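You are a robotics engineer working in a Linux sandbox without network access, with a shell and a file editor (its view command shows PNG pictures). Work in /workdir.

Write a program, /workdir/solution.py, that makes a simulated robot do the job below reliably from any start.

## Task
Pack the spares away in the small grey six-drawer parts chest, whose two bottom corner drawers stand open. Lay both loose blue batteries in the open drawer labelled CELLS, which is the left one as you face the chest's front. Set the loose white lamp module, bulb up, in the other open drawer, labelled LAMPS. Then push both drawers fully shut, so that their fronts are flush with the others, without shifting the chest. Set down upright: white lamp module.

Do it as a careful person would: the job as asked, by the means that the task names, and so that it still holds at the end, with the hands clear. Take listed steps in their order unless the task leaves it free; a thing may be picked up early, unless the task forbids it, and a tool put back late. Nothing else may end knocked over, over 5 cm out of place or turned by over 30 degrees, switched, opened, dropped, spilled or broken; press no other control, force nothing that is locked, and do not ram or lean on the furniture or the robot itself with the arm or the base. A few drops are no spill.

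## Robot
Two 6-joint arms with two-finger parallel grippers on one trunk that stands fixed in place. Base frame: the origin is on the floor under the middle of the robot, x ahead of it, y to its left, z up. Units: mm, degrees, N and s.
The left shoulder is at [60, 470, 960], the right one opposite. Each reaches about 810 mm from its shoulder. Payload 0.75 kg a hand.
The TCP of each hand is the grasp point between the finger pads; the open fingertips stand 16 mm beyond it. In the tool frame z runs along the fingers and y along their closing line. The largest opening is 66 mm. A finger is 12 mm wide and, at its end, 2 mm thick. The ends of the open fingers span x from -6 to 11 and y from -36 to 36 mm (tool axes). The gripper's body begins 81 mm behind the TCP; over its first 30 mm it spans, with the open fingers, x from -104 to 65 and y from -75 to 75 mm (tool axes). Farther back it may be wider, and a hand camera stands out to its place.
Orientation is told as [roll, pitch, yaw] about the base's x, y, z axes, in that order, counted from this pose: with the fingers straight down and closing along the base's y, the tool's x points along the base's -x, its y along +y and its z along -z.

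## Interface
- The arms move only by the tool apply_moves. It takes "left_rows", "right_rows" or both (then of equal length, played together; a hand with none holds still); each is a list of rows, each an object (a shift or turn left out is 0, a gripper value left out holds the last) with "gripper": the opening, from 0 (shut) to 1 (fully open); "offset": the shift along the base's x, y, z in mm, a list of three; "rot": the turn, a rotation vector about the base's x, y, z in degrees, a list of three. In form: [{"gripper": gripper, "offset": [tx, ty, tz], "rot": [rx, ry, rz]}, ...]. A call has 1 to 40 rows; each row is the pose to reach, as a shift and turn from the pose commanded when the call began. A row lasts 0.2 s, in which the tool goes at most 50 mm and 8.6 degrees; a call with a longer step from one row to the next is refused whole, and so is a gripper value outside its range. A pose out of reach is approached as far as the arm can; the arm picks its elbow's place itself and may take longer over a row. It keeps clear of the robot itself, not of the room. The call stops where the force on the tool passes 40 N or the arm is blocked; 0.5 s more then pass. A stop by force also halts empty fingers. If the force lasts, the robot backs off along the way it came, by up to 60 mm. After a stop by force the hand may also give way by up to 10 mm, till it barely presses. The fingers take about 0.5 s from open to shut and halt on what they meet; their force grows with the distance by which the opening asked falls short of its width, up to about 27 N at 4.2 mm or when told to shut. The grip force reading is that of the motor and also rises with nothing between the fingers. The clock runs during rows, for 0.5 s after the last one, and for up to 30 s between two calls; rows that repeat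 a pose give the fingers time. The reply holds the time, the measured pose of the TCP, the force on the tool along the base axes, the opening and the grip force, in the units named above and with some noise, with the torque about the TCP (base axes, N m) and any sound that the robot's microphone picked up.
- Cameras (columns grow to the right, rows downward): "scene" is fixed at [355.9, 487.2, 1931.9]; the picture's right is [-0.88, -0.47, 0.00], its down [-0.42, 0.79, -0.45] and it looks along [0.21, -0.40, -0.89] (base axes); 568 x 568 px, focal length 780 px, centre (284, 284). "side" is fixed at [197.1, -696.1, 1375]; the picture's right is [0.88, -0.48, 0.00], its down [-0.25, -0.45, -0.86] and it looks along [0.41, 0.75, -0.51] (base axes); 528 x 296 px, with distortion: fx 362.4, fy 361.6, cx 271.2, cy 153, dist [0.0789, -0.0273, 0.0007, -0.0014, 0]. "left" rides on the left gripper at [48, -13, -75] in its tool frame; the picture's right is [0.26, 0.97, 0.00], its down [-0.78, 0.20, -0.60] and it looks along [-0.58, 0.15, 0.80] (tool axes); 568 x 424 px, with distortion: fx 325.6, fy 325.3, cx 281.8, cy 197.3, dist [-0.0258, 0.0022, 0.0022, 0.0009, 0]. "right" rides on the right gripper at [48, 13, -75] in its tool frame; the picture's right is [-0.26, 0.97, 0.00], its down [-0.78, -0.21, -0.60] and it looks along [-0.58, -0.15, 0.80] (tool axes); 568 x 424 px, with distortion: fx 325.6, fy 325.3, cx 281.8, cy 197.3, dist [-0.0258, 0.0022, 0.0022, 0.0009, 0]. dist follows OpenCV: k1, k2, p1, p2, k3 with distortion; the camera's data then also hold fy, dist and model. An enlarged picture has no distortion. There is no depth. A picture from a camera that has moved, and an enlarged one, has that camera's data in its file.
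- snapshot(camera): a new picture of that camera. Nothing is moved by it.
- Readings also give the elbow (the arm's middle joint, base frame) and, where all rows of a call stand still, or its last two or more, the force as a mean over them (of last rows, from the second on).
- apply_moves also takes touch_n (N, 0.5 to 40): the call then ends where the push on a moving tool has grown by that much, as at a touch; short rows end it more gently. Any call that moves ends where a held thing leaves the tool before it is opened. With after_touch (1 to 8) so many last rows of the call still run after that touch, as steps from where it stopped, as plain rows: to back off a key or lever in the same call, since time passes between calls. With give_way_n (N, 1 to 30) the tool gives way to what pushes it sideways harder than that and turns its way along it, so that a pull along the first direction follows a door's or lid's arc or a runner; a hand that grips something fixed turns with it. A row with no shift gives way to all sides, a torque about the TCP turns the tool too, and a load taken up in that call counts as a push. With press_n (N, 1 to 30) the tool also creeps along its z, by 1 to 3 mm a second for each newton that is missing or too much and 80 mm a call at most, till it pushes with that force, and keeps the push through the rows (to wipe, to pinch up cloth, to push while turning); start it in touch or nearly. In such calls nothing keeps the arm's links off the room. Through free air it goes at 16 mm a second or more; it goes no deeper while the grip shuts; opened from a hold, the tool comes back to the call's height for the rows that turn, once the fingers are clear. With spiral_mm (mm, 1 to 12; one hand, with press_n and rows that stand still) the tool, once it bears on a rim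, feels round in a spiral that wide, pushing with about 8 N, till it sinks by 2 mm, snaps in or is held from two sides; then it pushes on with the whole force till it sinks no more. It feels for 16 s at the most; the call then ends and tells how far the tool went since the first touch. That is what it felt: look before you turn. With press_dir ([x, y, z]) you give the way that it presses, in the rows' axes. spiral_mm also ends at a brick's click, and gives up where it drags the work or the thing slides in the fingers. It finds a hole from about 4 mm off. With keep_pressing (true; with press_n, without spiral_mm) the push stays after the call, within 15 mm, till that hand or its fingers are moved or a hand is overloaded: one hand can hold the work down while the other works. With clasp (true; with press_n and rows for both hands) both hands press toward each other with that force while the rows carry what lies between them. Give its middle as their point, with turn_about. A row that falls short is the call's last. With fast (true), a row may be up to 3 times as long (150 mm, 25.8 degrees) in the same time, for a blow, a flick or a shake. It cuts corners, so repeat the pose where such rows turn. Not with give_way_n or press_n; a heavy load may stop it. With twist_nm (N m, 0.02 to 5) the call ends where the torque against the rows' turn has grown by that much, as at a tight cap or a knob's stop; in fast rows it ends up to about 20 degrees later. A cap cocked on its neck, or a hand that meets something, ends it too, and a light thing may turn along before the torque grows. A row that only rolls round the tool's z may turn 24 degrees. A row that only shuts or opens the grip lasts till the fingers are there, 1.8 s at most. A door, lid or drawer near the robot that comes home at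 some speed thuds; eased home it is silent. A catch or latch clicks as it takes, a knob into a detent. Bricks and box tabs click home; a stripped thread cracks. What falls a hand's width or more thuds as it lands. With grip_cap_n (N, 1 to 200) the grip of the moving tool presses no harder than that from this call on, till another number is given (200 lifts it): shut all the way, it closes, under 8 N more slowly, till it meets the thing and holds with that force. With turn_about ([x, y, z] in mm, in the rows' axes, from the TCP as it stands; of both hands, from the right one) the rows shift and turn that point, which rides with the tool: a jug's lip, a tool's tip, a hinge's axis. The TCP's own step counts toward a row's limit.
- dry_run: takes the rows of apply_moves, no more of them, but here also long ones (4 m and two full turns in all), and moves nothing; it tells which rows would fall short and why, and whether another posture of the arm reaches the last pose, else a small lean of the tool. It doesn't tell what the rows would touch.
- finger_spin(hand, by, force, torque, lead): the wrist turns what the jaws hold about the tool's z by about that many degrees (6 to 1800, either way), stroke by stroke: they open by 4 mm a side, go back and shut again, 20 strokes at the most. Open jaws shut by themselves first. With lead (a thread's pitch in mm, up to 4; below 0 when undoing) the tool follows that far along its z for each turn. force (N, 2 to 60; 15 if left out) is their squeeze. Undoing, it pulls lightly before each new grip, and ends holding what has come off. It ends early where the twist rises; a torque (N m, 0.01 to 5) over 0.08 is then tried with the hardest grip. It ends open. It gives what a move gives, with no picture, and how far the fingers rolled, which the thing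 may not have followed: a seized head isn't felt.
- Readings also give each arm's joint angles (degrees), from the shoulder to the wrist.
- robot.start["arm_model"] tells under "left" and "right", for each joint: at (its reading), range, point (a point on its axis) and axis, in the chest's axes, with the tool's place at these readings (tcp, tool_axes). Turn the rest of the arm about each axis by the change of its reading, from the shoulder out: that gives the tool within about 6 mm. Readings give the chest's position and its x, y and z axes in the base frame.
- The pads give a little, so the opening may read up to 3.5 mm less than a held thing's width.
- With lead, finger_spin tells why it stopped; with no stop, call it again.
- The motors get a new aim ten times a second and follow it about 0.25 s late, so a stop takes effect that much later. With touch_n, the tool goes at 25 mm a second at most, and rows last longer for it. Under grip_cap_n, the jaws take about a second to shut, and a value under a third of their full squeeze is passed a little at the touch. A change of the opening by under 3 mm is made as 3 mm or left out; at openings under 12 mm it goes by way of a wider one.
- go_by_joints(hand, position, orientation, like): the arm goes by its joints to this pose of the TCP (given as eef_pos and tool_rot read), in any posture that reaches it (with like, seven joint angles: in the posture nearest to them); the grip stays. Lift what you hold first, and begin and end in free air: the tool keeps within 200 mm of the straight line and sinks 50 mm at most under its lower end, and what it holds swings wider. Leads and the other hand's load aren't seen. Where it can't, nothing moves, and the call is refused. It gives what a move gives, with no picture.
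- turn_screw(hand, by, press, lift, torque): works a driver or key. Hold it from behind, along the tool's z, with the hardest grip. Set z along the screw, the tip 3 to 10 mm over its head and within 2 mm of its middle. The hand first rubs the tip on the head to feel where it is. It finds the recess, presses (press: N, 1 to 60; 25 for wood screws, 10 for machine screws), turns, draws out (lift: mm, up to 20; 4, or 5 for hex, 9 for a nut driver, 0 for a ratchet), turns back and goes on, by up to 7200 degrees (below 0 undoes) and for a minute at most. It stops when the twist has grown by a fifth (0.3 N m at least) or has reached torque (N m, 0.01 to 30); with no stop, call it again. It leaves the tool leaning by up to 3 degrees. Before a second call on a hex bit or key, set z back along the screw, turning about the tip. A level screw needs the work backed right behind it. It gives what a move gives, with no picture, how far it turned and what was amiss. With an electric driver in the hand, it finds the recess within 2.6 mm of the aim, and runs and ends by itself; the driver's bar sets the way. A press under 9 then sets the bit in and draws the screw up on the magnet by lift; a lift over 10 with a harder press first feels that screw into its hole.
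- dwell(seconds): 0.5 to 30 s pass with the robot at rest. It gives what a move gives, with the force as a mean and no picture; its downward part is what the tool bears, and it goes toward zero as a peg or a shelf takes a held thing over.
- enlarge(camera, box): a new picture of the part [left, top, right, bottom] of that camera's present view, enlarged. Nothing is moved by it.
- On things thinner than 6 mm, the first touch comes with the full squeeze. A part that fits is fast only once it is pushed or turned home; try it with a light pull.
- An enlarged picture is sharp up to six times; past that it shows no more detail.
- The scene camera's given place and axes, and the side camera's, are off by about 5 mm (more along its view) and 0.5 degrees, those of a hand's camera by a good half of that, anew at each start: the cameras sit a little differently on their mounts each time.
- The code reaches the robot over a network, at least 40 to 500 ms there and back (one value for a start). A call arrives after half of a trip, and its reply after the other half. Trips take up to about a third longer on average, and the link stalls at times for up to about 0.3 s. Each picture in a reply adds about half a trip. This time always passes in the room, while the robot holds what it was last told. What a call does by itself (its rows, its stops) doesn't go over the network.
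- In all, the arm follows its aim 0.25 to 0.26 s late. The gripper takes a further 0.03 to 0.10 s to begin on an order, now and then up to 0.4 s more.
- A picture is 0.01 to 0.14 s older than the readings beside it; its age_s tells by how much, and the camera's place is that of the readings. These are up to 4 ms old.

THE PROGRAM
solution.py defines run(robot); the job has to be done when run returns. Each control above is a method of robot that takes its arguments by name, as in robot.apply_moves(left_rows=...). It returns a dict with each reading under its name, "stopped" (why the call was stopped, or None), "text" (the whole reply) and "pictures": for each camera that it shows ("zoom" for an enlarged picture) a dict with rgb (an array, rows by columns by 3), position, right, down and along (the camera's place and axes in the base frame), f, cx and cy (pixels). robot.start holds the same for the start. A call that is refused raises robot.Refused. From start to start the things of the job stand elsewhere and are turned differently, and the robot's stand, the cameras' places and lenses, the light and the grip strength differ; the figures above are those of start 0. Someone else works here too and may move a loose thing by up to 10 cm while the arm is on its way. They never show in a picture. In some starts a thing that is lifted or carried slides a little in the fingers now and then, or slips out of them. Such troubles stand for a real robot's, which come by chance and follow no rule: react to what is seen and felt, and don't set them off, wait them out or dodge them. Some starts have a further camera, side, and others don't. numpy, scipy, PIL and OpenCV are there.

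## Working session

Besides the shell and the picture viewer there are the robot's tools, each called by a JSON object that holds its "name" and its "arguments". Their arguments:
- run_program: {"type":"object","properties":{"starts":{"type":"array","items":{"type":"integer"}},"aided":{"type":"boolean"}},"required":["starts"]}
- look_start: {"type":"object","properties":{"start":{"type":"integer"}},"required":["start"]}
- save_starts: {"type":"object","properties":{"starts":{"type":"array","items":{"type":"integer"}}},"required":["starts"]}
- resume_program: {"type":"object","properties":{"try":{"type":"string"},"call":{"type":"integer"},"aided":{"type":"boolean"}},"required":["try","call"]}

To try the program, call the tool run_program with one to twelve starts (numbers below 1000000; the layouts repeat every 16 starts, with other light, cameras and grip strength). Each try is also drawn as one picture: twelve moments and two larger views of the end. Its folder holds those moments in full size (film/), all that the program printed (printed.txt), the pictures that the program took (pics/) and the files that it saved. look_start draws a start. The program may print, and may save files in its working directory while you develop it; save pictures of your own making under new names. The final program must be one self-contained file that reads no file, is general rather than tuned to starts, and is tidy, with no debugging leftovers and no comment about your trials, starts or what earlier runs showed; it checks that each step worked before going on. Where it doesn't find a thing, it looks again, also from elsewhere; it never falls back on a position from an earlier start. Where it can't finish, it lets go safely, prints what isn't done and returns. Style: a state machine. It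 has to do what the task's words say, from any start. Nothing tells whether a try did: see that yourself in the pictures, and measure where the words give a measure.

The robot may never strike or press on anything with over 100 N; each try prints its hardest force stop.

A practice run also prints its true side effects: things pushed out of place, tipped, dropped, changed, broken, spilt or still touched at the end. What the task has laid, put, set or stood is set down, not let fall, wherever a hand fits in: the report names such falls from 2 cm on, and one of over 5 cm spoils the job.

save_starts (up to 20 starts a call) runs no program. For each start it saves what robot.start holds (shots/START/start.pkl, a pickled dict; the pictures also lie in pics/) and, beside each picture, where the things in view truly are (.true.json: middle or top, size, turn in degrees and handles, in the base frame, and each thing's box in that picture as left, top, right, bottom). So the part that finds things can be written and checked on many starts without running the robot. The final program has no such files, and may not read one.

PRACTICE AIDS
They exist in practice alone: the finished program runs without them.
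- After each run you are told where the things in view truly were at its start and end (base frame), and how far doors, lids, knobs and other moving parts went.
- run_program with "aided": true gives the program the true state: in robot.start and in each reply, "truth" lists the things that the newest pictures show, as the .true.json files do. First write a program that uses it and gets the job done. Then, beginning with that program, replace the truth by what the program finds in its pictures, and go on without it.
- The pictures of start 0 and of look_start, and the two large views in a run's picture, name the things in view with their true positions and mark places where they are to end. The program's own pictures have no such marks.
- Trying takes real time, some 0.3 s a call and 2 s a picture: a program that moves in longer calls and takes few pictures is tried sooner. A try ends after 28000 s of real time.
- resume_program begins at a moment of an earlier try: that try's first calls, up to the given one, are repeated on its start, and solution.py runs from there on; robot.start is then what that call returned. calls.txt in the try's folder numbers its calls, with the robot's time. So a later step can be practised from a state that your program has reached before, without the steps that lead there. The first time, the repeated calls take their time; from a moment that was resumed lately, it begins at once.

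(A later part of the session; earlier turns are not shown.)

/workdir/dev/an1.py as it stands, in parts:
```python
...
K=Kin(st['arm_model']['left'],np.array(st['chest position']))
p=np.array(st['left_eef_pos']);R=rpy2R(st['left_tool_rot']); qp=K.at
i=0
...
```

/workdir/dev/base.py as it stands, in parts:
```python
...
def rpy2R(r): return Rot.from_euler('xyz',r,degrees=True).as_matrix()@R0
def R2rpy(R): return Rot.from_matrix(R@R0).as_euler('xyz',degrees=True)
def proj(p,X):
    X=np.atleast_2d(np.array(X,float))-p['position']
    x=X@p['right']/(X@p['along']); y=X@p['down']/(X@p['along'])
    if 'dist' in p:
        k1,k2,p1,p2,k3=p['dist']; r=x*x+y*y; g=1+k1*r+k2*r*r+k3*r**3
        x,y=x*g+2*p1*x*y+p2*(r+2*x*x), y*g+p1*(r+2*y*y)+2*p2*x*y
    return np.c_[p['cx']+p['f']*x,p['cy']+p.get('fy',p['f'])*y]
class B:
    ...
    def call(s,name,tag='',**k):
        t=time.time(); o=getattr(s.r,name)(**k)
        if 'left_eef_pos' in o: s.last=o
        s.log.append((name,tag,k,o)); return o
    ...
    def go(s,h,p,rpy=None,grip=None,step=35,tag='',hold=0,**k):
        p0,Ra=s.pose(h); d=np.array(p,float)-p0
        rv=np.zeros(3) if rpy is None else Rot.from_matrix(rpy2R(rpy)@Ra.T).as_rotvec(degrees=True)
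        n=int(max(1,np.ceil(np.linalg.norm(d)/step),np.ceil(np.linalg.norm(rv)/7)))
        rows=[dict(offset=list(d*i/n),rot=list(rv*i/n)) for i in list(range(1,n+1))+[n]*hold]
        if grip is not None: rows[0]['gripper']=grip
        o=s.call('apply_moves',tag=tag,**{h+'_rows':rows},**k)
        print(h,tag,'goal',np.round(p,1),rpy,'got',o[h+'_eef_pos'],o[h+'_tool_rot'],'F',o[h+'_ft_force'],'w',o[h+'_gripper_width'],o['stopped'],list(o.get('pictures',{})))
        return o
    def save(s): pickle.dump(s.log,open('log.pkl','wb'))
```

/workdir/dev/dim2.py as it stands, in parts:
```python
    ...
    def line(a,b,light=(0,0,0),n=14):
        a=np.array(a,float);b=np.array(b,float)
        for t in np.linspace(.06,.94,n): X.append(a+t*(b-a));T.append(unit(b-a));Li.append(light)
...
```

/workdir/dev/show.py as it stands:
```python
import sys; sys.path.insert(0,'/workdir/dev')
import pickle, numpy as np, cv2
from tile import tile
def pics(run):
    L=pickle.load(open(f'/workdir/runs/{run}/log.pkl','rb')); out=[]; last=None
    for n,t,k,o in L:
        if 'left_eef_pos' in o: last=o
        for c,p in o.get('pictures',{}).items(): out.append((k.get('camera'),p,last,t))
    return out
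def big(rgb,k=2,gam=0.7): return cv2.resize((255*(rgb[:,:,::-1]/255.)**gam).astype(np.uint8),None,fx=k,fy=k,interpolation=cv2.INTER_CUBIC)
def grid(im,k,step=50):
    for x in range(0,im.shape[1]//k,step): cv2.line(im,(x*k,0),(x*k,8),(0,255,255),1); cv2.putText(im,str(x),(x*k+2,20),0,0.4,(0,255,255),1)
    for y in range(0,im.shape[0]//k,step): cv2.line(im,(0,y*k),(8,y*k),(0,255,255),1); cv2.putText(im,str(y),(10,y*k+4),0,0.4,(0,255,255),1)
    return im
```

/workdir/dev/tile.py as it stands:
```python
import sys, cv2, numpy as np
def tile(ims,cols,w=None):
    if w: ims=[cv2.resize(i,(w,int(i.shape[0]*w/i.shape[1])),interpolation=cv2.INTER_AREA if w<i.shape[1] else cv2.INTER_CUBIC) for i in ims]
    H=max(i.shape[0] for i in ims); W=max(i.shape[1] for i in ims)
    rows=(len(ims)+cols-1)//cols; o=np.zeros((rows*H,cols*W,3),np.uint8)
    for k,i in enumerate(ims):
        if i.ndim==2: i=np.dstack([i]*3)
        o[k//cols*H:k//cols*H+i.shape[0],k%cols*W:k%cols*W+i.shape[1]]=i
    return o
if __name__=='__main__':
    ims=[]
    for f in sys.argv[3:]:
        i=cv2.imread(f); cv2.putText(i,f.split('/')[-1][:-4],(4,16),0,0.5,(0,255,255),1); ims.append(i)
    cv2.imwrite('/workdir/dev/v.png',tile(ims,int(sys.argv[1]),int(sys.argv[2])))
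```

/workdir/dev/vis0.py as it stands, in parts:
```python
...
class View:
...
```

View /workdir/dev/v.png

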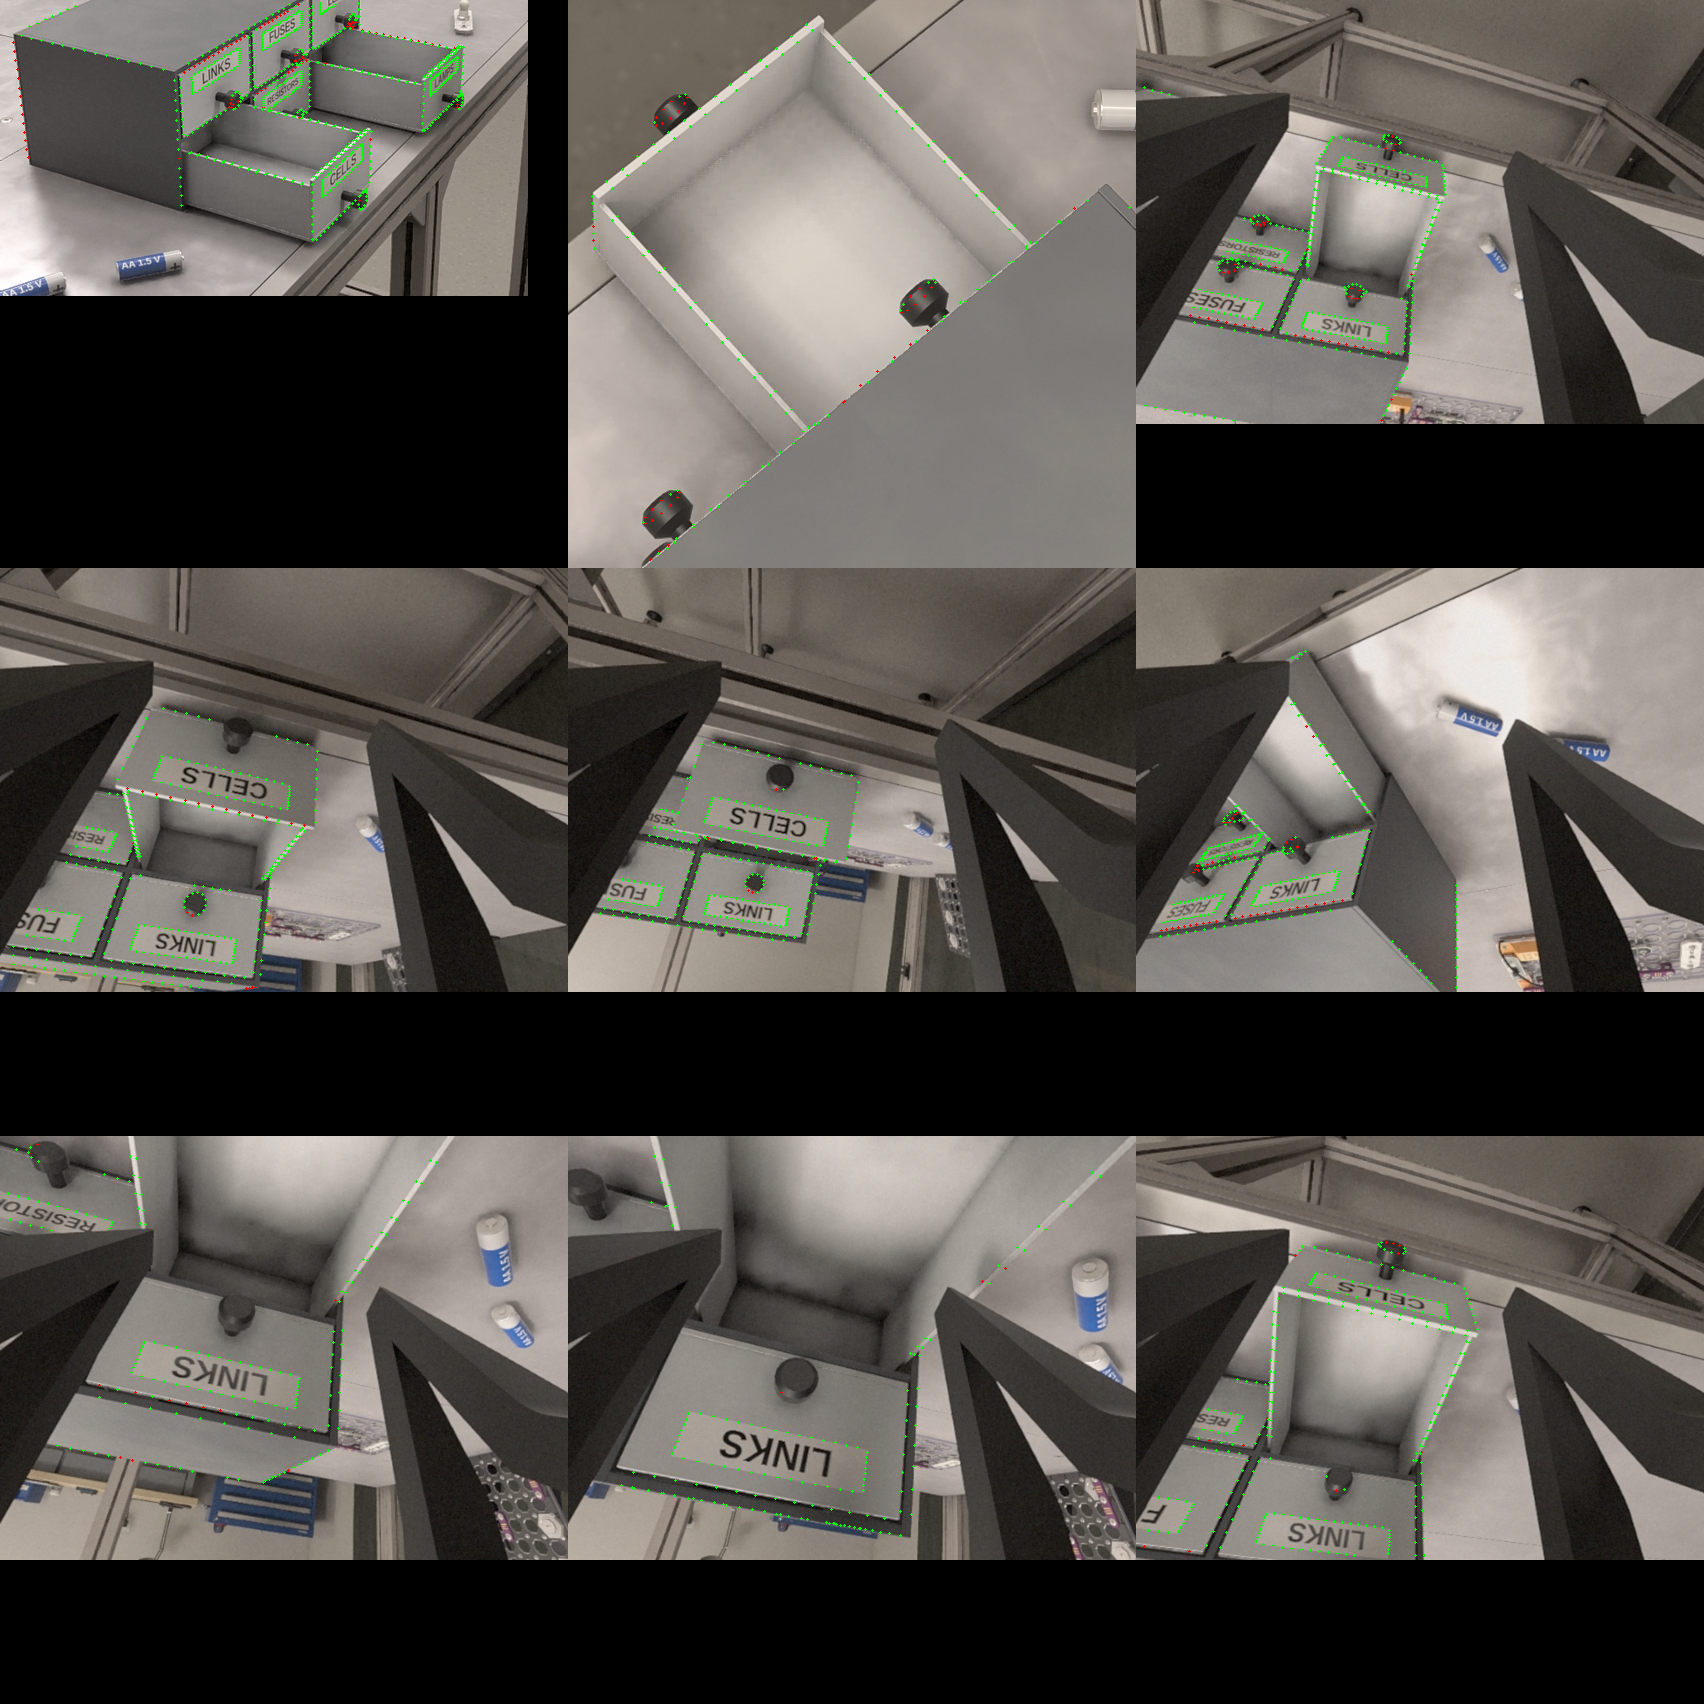

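```bash
cd /workdir; cat > dev/an2.py <<'E'
import sys; sys.path.insert(0,'/workdir/dev')
from base import *; from kin import *
from scipy.optimize import least_squares
np.set_printoptions(precision=2,suppress=True,linewidth=160)
st=pickle.load(open('shots/11/start.pkl','rb'))
K=Kin(st['arm_model']['left'],np.array(st['chest position']))
D=[([0.08,6.81,-3.12,-2.49,1.98,0.56],[46.8,27.9,61.6,0.2,90.9,46.7]),([1.61,11.59,-4.45,-1.79,2.08,1.94],[52.7,26.2,88.5,-18.9,55.8,61.9]),([3.46,17.13,-6.35,-0.79,1.87,2.72],[63.1,24.8,106.9,-50.7,42.2,100.2]),([3.69,3.6,-2.51,-3.24,1,1.22],[26.3,28.2,69.5,1.6,82.5,-13.8]),([3.25,11.2,-4.88,-2.41,1.96,1.1],[42.4,40.3,59.4,-18.7,63.1,48]),([3.23,12.23,-4.74,-2.32,1.66,1.32],[42.5,42.8,61.7,-20,57.5,50.7]),([1.1,7.64,-2.73,-2.6,1.97,0.94],[43,40.9,54,-0.8,87.8,43.3]),([4.99,-0.31,-2.2,-3.55,0.94,0.23],[22.3,45.5,35.9,2.6,101.3,-67.2])]
def res(x,raw=False):
    r=[]
    for e,q in D:
        p,R,Jm=K.fk(np.array(q)); m=Jm@x[:6]+np.r_[R@x[6:9],R@x[9:12]]+np.r_[x[12:15],0,0,0]
        r.append((np.array(e)-m)/(1 if raw else np.array([1,1,1,.2,.2,.2])))
    return np.array(r) if raw else np.r_[np.ravel(r),x[:6]/3,x[6:9]/2,x[9:12]/.3,x[12:]/sb]
for sb in (0.01,10):
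    x=least_squares(res,np.zeros(15)).x; print(x); print(res(x,True))
E
python3 dev/an2.py
```

```text
[-1.4  -0.61  0.98  3.37 -0.56 -0.73 -1.76  5.35  3.07  0.01 -0.34  0.01 -0.    0.   -0.  ]
[[-0.59 -0.09 -0.17 -0.04 -0.01 -0.08]
 [ 0.17  0.37  0.44  0.    0.01 -0.  ]
 [ 0.24  0.55 -0.19  0.03 -0.29 -0.  ]
 [ 0.55 -0.51  0.26  0.07 -0.04  0.08]
 [ 0.11  0.15 -0.3  -0.13  0.15 -0.02]
 [-0.14  0.44 -0.26 -0.09 -0.12 -0.08]
 [-0.23  0.14 -0.26  0.01  0.12  0.01]
 [-0.17 -0.38 -0.12 -0.01 -0.15  0.02]]
[-1.15 -0.67  0.82  3.38 -0.34 -0.53 -2.09  4.56  1.61 -0.03 -0.31  0.01  1.54  2.62 -2.93]
[[-0.75 -0.58 -0.09 -0.06 -0.04 -0.02]
 [ 0.11  0.2   0.58  0.03  0.01 -0.02]
 [ 0.24  0.33  0.01  0.15 -0.19 -0.07]
 [ 0.26 -0.43  0.32  0.03 -0.03  0.14]
 [ 0.38  0.36 -0.28 -0.07  0.14 -0.03]
 [ 0.07  0.71 -0.25 -0.03 -0.13 -0.09]
 [-0.52  0.06 -0.18 -0.03  0.11  0.06]
 [ 0.22 -0.63 -0.15 -0.04 -0.1   0.09]]
```

```bash
cd /workdir; cat dev/base.py > solution.py; cat >> solution.py <<'E'
def run(robot):
    b=B(robot); st=robot.start
    def zoom(cam,X,h,tag=''):
        p=st['pictures'][cam] if cam in('scene','side') else b.call('snapshot',camera=cam,tag=tag)['pictures'][cam]
        u,v=proj(p,X)[0]; H,W=p['rgb'].shape[:2]; g=h*H/W
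        u=np.clip(u,h,W-h); v=np.clip(v,g,H-g)
        b.call('enlarge',camera=cam,tag=tag,box=[int(u-h),int(v-g),int(u+h),int(v+g)])
    b.go('left',[700,330,1000],[0,-90,0]); zoom('scene',[580,330,1000],130,'hand')
    b.go('left',[700,330,1000],[-90,0,-90][:0]+list(R2rpy(Rot.from_euler('x',90,degrees=True).as_matrix()@rpy2R([0,-90,0])))); zoom('scene',[580,330,1000],130,'hand')
    b.go('left',[700,330,1000],[0,-90,0]); b.go('left',[560,330,900],[0,-10,0])
    for g in (1,0.6,0.3):
        b.call('apply_moves',left_rows=[dict(gripper=g)]*3); b.call('enlarge',camera='left',tag='finger',box=[130,50,430,274])
    b.go('left',[560,379,860],[0,-10,-17],grip=1); zoom('left',[573,379,807],90,'bat')
    b.go('left',[450,300,1000],[0,0,0])
    b.go('right',[450,-363,950],[0,0,0])
    Lm=np.array([560,-363,812])
    for p,r in [([540,-363,880],[0,0,0]),([530,-390,850],[0,-35,44]),([520,-330,850],[0,-35,-40]),([560,-363,880],[0,20,44])]:
        b.go('right',p,r); zoom('right',Lm,90,'lamp')
    zoom('scene',Lm,48,'lamp')
    b.go('right',[560,-300,900],[0,-10,0])
    for g in (1,0.6,0.3):
        b.call('apply_moves',right_rows=[dict(gripper=g)]*3); b.call('enlarge',camera='right',tag='finger',box=[130,50,430,274])
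    b.save()
E
sed -i 's/^        print(h,tag/        if 0: print(h,tag/' solution.py
```

```text
(no output)
```

{"name": "run_program", "arguments": {"starts": [2], "aided": true}}

```text
start 2: the program ran to its end; ended at 41 s after 37 calls; force stops 0; side effects: none; picture: runs/005_start2/film.png
truly, at the start (base frame, mm): battery middle [565.0, 195.0, 807.0], turned -97.0 degrees; inside of the cells drawer top [550.0, 108.0, 808.0], turned -90.0 degrees; battery middle [573.0, 379.0, 807.0], turned 163.0 degrees; lamp module middle [560.0, -363.0, 816.0], turned -46.0 degrees; inside of the lamps drawer top [550.0, -108.0, 808.0], turned -90.0 degrees; cells drawer middle [565.0, 108.0, 821.0], slid to 120.0 (shut 0.0, open 125.0); lamps drawer middle [565.0, -108.0, 821.0], slid to 120.0 (shut 0.0, open 125.0); leds drawer middle [685.0, -108.0, 883.0], slid to 0.0 (shut 0.0, open 125.0); fuses drawer middle [685.0, 0.0, 883.0], slid to 0.0 (shut 0.0, open 125.0); parts chest middle [690.0, 0.0, 864.0], turned -90.0 degrees; links drawer middle [685.0, 108.0, 883.0], slid to 0.0 (shut 0.0, open 125.0); resistors drawer middle [685.0, 0.0, 821.0], slid to 0.0 (shut 0.0, open 125.0)
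truly, at the end (base frame, mm): battery middle [565.0, 195.0, 807.0], turned -97.0 degrees; inside of the cells drawer top [550.0, 108.0, 808.0], turned -90.0 degrees; battery middle [573.0, 379.0, 807.0], turned 163.0 degrees; lamp module middle [560.0, -363.0, 816.0], turned -46.0 degrees; inside of the lamps drawer top [550.0, -108.0, 808.0], turned -90.0 degrees; cells drawer middle [565.0, 108.0, 821.0], slid to 120.0 (shut 0.0, open 125.0); lamps drawer middle [565.0, -108.0, 821.0], slid to 120.0 (shut 0.0, open 125.0); leds drawer middle [685.0, -108.0, 883.0], slid to 0.0 (shut 0.0, open 125.0); battery middle [832.0, -367.0, 819.0], turned 0.0 degrees; battery middle [832.0, -386.0, 819.0], turned 180.0 degrees; battery holder middle [832.0, -387.0, 815.0], turned 0.0 degrees; five-stud link middle [804.0, -463.0, 817.0], turned 0.0 degrees; links drawer middle [685.0, 108.0, 883.0], slid to 0.0 (shut 0.0, open 125.0); fuses drawer middle [685.0, 0.0, 883.0], slid to 0.0 (shut 0.0, open 125.0); resistors drawer middle [685.0, 0.0, 821.0], slid to 0.0 (shut 0.0, open 125.0); parts chest middle [690.0, 0.0, 864.0], turned -90.0 degrees
truly, parts that move: cells drawer slides from 0 (shut) to 125 (open) mm: 120 at the start, 120 to 120 on the way, 120 at the end; lamps drawer slides from 0 (shut) to 125 (open) mm: 120 at the start, 120 to 120 on the way, 120 at the end; leds drawer slides from 0 (shut) to 125 (open) mm: 0 at the start, 0 to 0 on the way, 0 at the end; fuses drawer slides from 0 (shut) to 125 (open) mm: 0 at the start, 0 to 0 on the way, 0 at the end; links drawer slides from 0 (shut) to 125 (open) mm: 0 at the start, 0 to 0 on the way, 0 at the end; resistors drawer slides from 0 (shut) to 125 (open) mm: 0 at the start, 0 to 0 on the way,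 0 at the end
```

```bash
cd /workdir; python3 - <<'E'
import sys; sys.path.insert(0,'/workdir/dev')
from show import *; from vis0 import *; from base import rpy2R
import glob
P=pics(sorted(glob.glob('runs/*_start2'))[-1][5:])
ims=[]
for (c,p,o,t),ax in zip([x for x in P if x[3]=='hand'],(1,0)):
    v=View(p); R=rpy2R(o['left_tool_rot']); T=np.array(o['left_eef_pos']); print(T,o['left_tool_rot'])
    zz,aa=np.meshgrid(np.arange(-260,40,1/3),np.arange(-140,140,1/3))
    X=T+zz[...,None]*R[:,2]+aa[...,None]*R[:,ax]; uv=v.proj(X).astype(np.float32)
    im=cv2.remap(big(p['rgb'],1,0.55),uv[...,0],uv[...,1],cv2.INTER_CUBIC)
    for z in range(-260,40,20): cv2.line(im,((z+260)*3,0),((z+260)*3,840),(0,160,160),1); cv2.putText(im,str(z),((z+260)*3+2,12),0,0.4,(0,0,255),1)
    for a in range(-140,140,20): cv2.line(im,(0,(a+140)*3),(900,(a+140)*3),(0,160,160),1); cv2.putText(im,str(a),(2,(a+140)*3-2),0,0.4,(0,0,255),1)
    ims.append(im)
cv2.imwrite('/workdir/dev/v.png',tile(ims,2))
cv2.imwrite('/workdir/dev/v2.png',tile([big(p['rgb'],1,0.8)[:424] for c,p,o,t in P if (t in('lamp','bat') and 'dist' not in p)]+[big(p['rgb'],1,.6) for c,p,o,t in P if t=='finger'][:3],3))
E
```

```text
[696.2 330.1 995. ] [4.2, -88.8, -5.1]
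[700.4 330.6 995. ] [88.4, -0.2, -91.8]
```

View /workdir/dev/v.png

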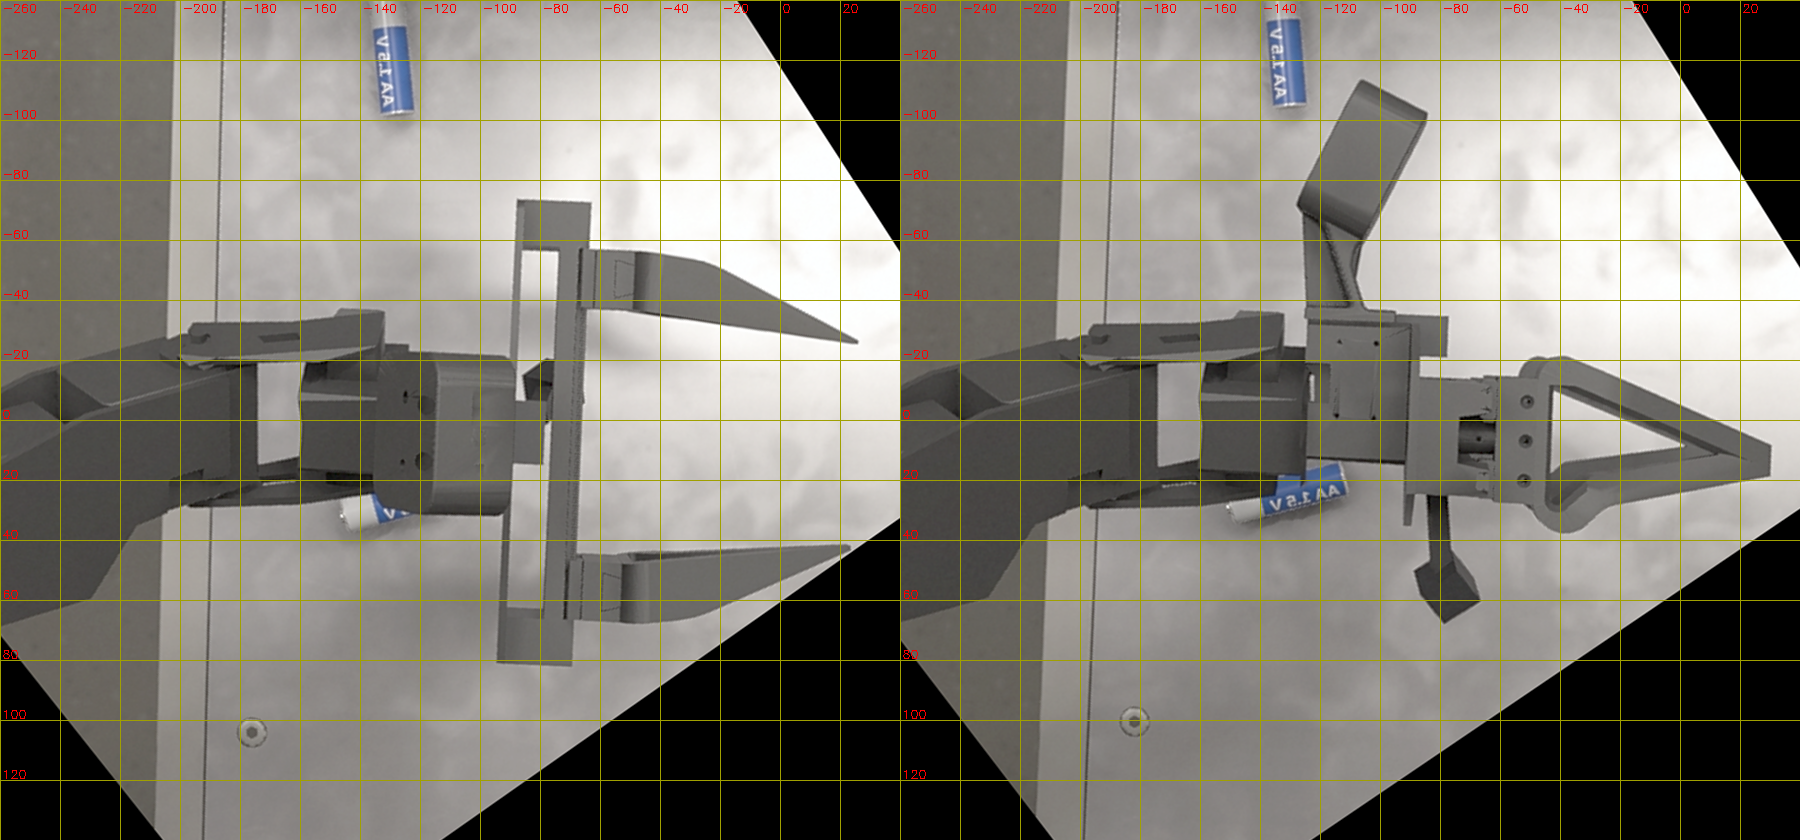

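View /workdir/dev/v2.png

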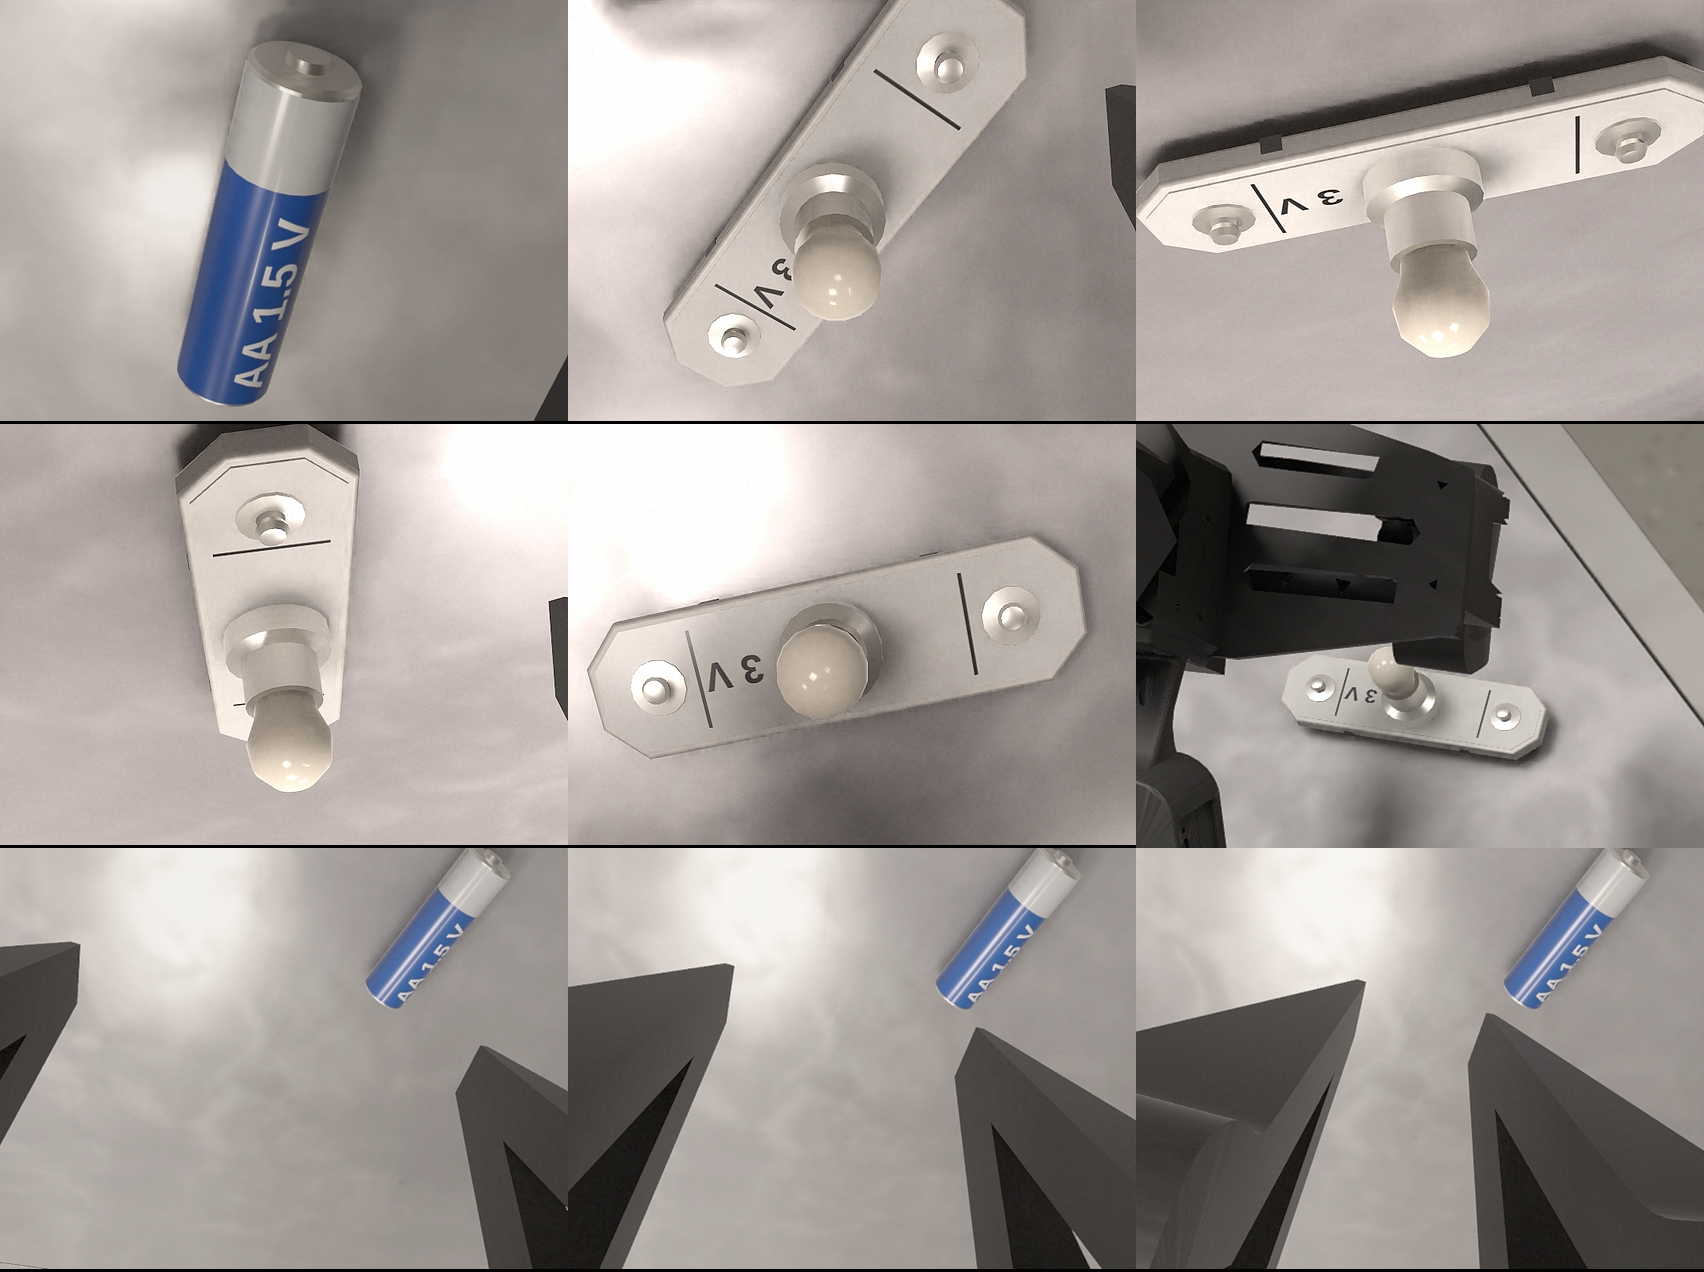

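```bash
cd /workdir; python3 - <<'E'
import sys; sys.path.insert(0,'/workdir/dev')
from show import *; from vis0 import *; from base import rpy2R
np.set_printoptions(precision=1,suppress=True)
def tv(p,o,h):
    v=View(p); R=rpy2R(o[h+'_tool_rot']); T=np.array(o[h+'_eef_pos']); v.p=R.T@(v.p-T); v.R=R.T@v.R; return v
P=pics('004_start11'); v=tv(P[7][1],P[7][2],'left'); print(v.p,v.R.T.round(3).tolist())
for uv,y in [((305,186),-33),((305,254),-33),((236,292),-34.5),((0,765),-37),((761,302),33),((734,354),33),((785,410),34.5),((818,848),37)]: print(v.hit(np.array(uv)/2-.25,1,y))
P=[x for x in pics('005_start2') if x[3]=='finger']
for (c,p,o,t),L in zip(P,[[(80,96),(77,154),(481,197),(456,245)],[(166,117),(159,175),(408,179),(387,228)],[(229,134),(222,170),(350,165),(332,215)]]):
    v=tv(p,o,'left'); w=o['left_gripper_width']/2; print(w,[v.hit(np.array(uv),1,s*w) for uv,s in zip(L,(-1,-1,1,1))])
E
```

```text
[ 48.8 -13.3 -73.2] [[0.252, 0.968, -0.001], [-0.776, 0.202, -0.597], [-0.578, 0.151, 0.802]]
[ 20.8 -33.   -8.1]
[ 12.8 -33.   -7.4]
[ 15.6 -34.5 -22. ]
[ -1.5 -37.  -55. ]
[ 5.5 33.  25.1]
[-5.8 33.  25.6]
[-1.4 34.5  4.1]
[-27.5  37.  -44.9]
33.0 [array([ 12.2, -33. ,   9.3]), array([  2.9, -33. ,   9.7]), array([ 8.3, 33. , 17.8]), array([-2. , 33. , 17.8])]
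20.0 [array([ 15.1, -20. ,   3.4]), array([  4.9, -20. ,   5.9]), array([ 8. , 20. , 18.8]), array([-2.2, 20. , 18.8])]
10.0 [array([-47.5, -10. , 144.4]), array([-47.8, -10. , 114.6]), array([ 6.9, 10. , 21. ]), array([-3.4, 10. , 21.1])]
```

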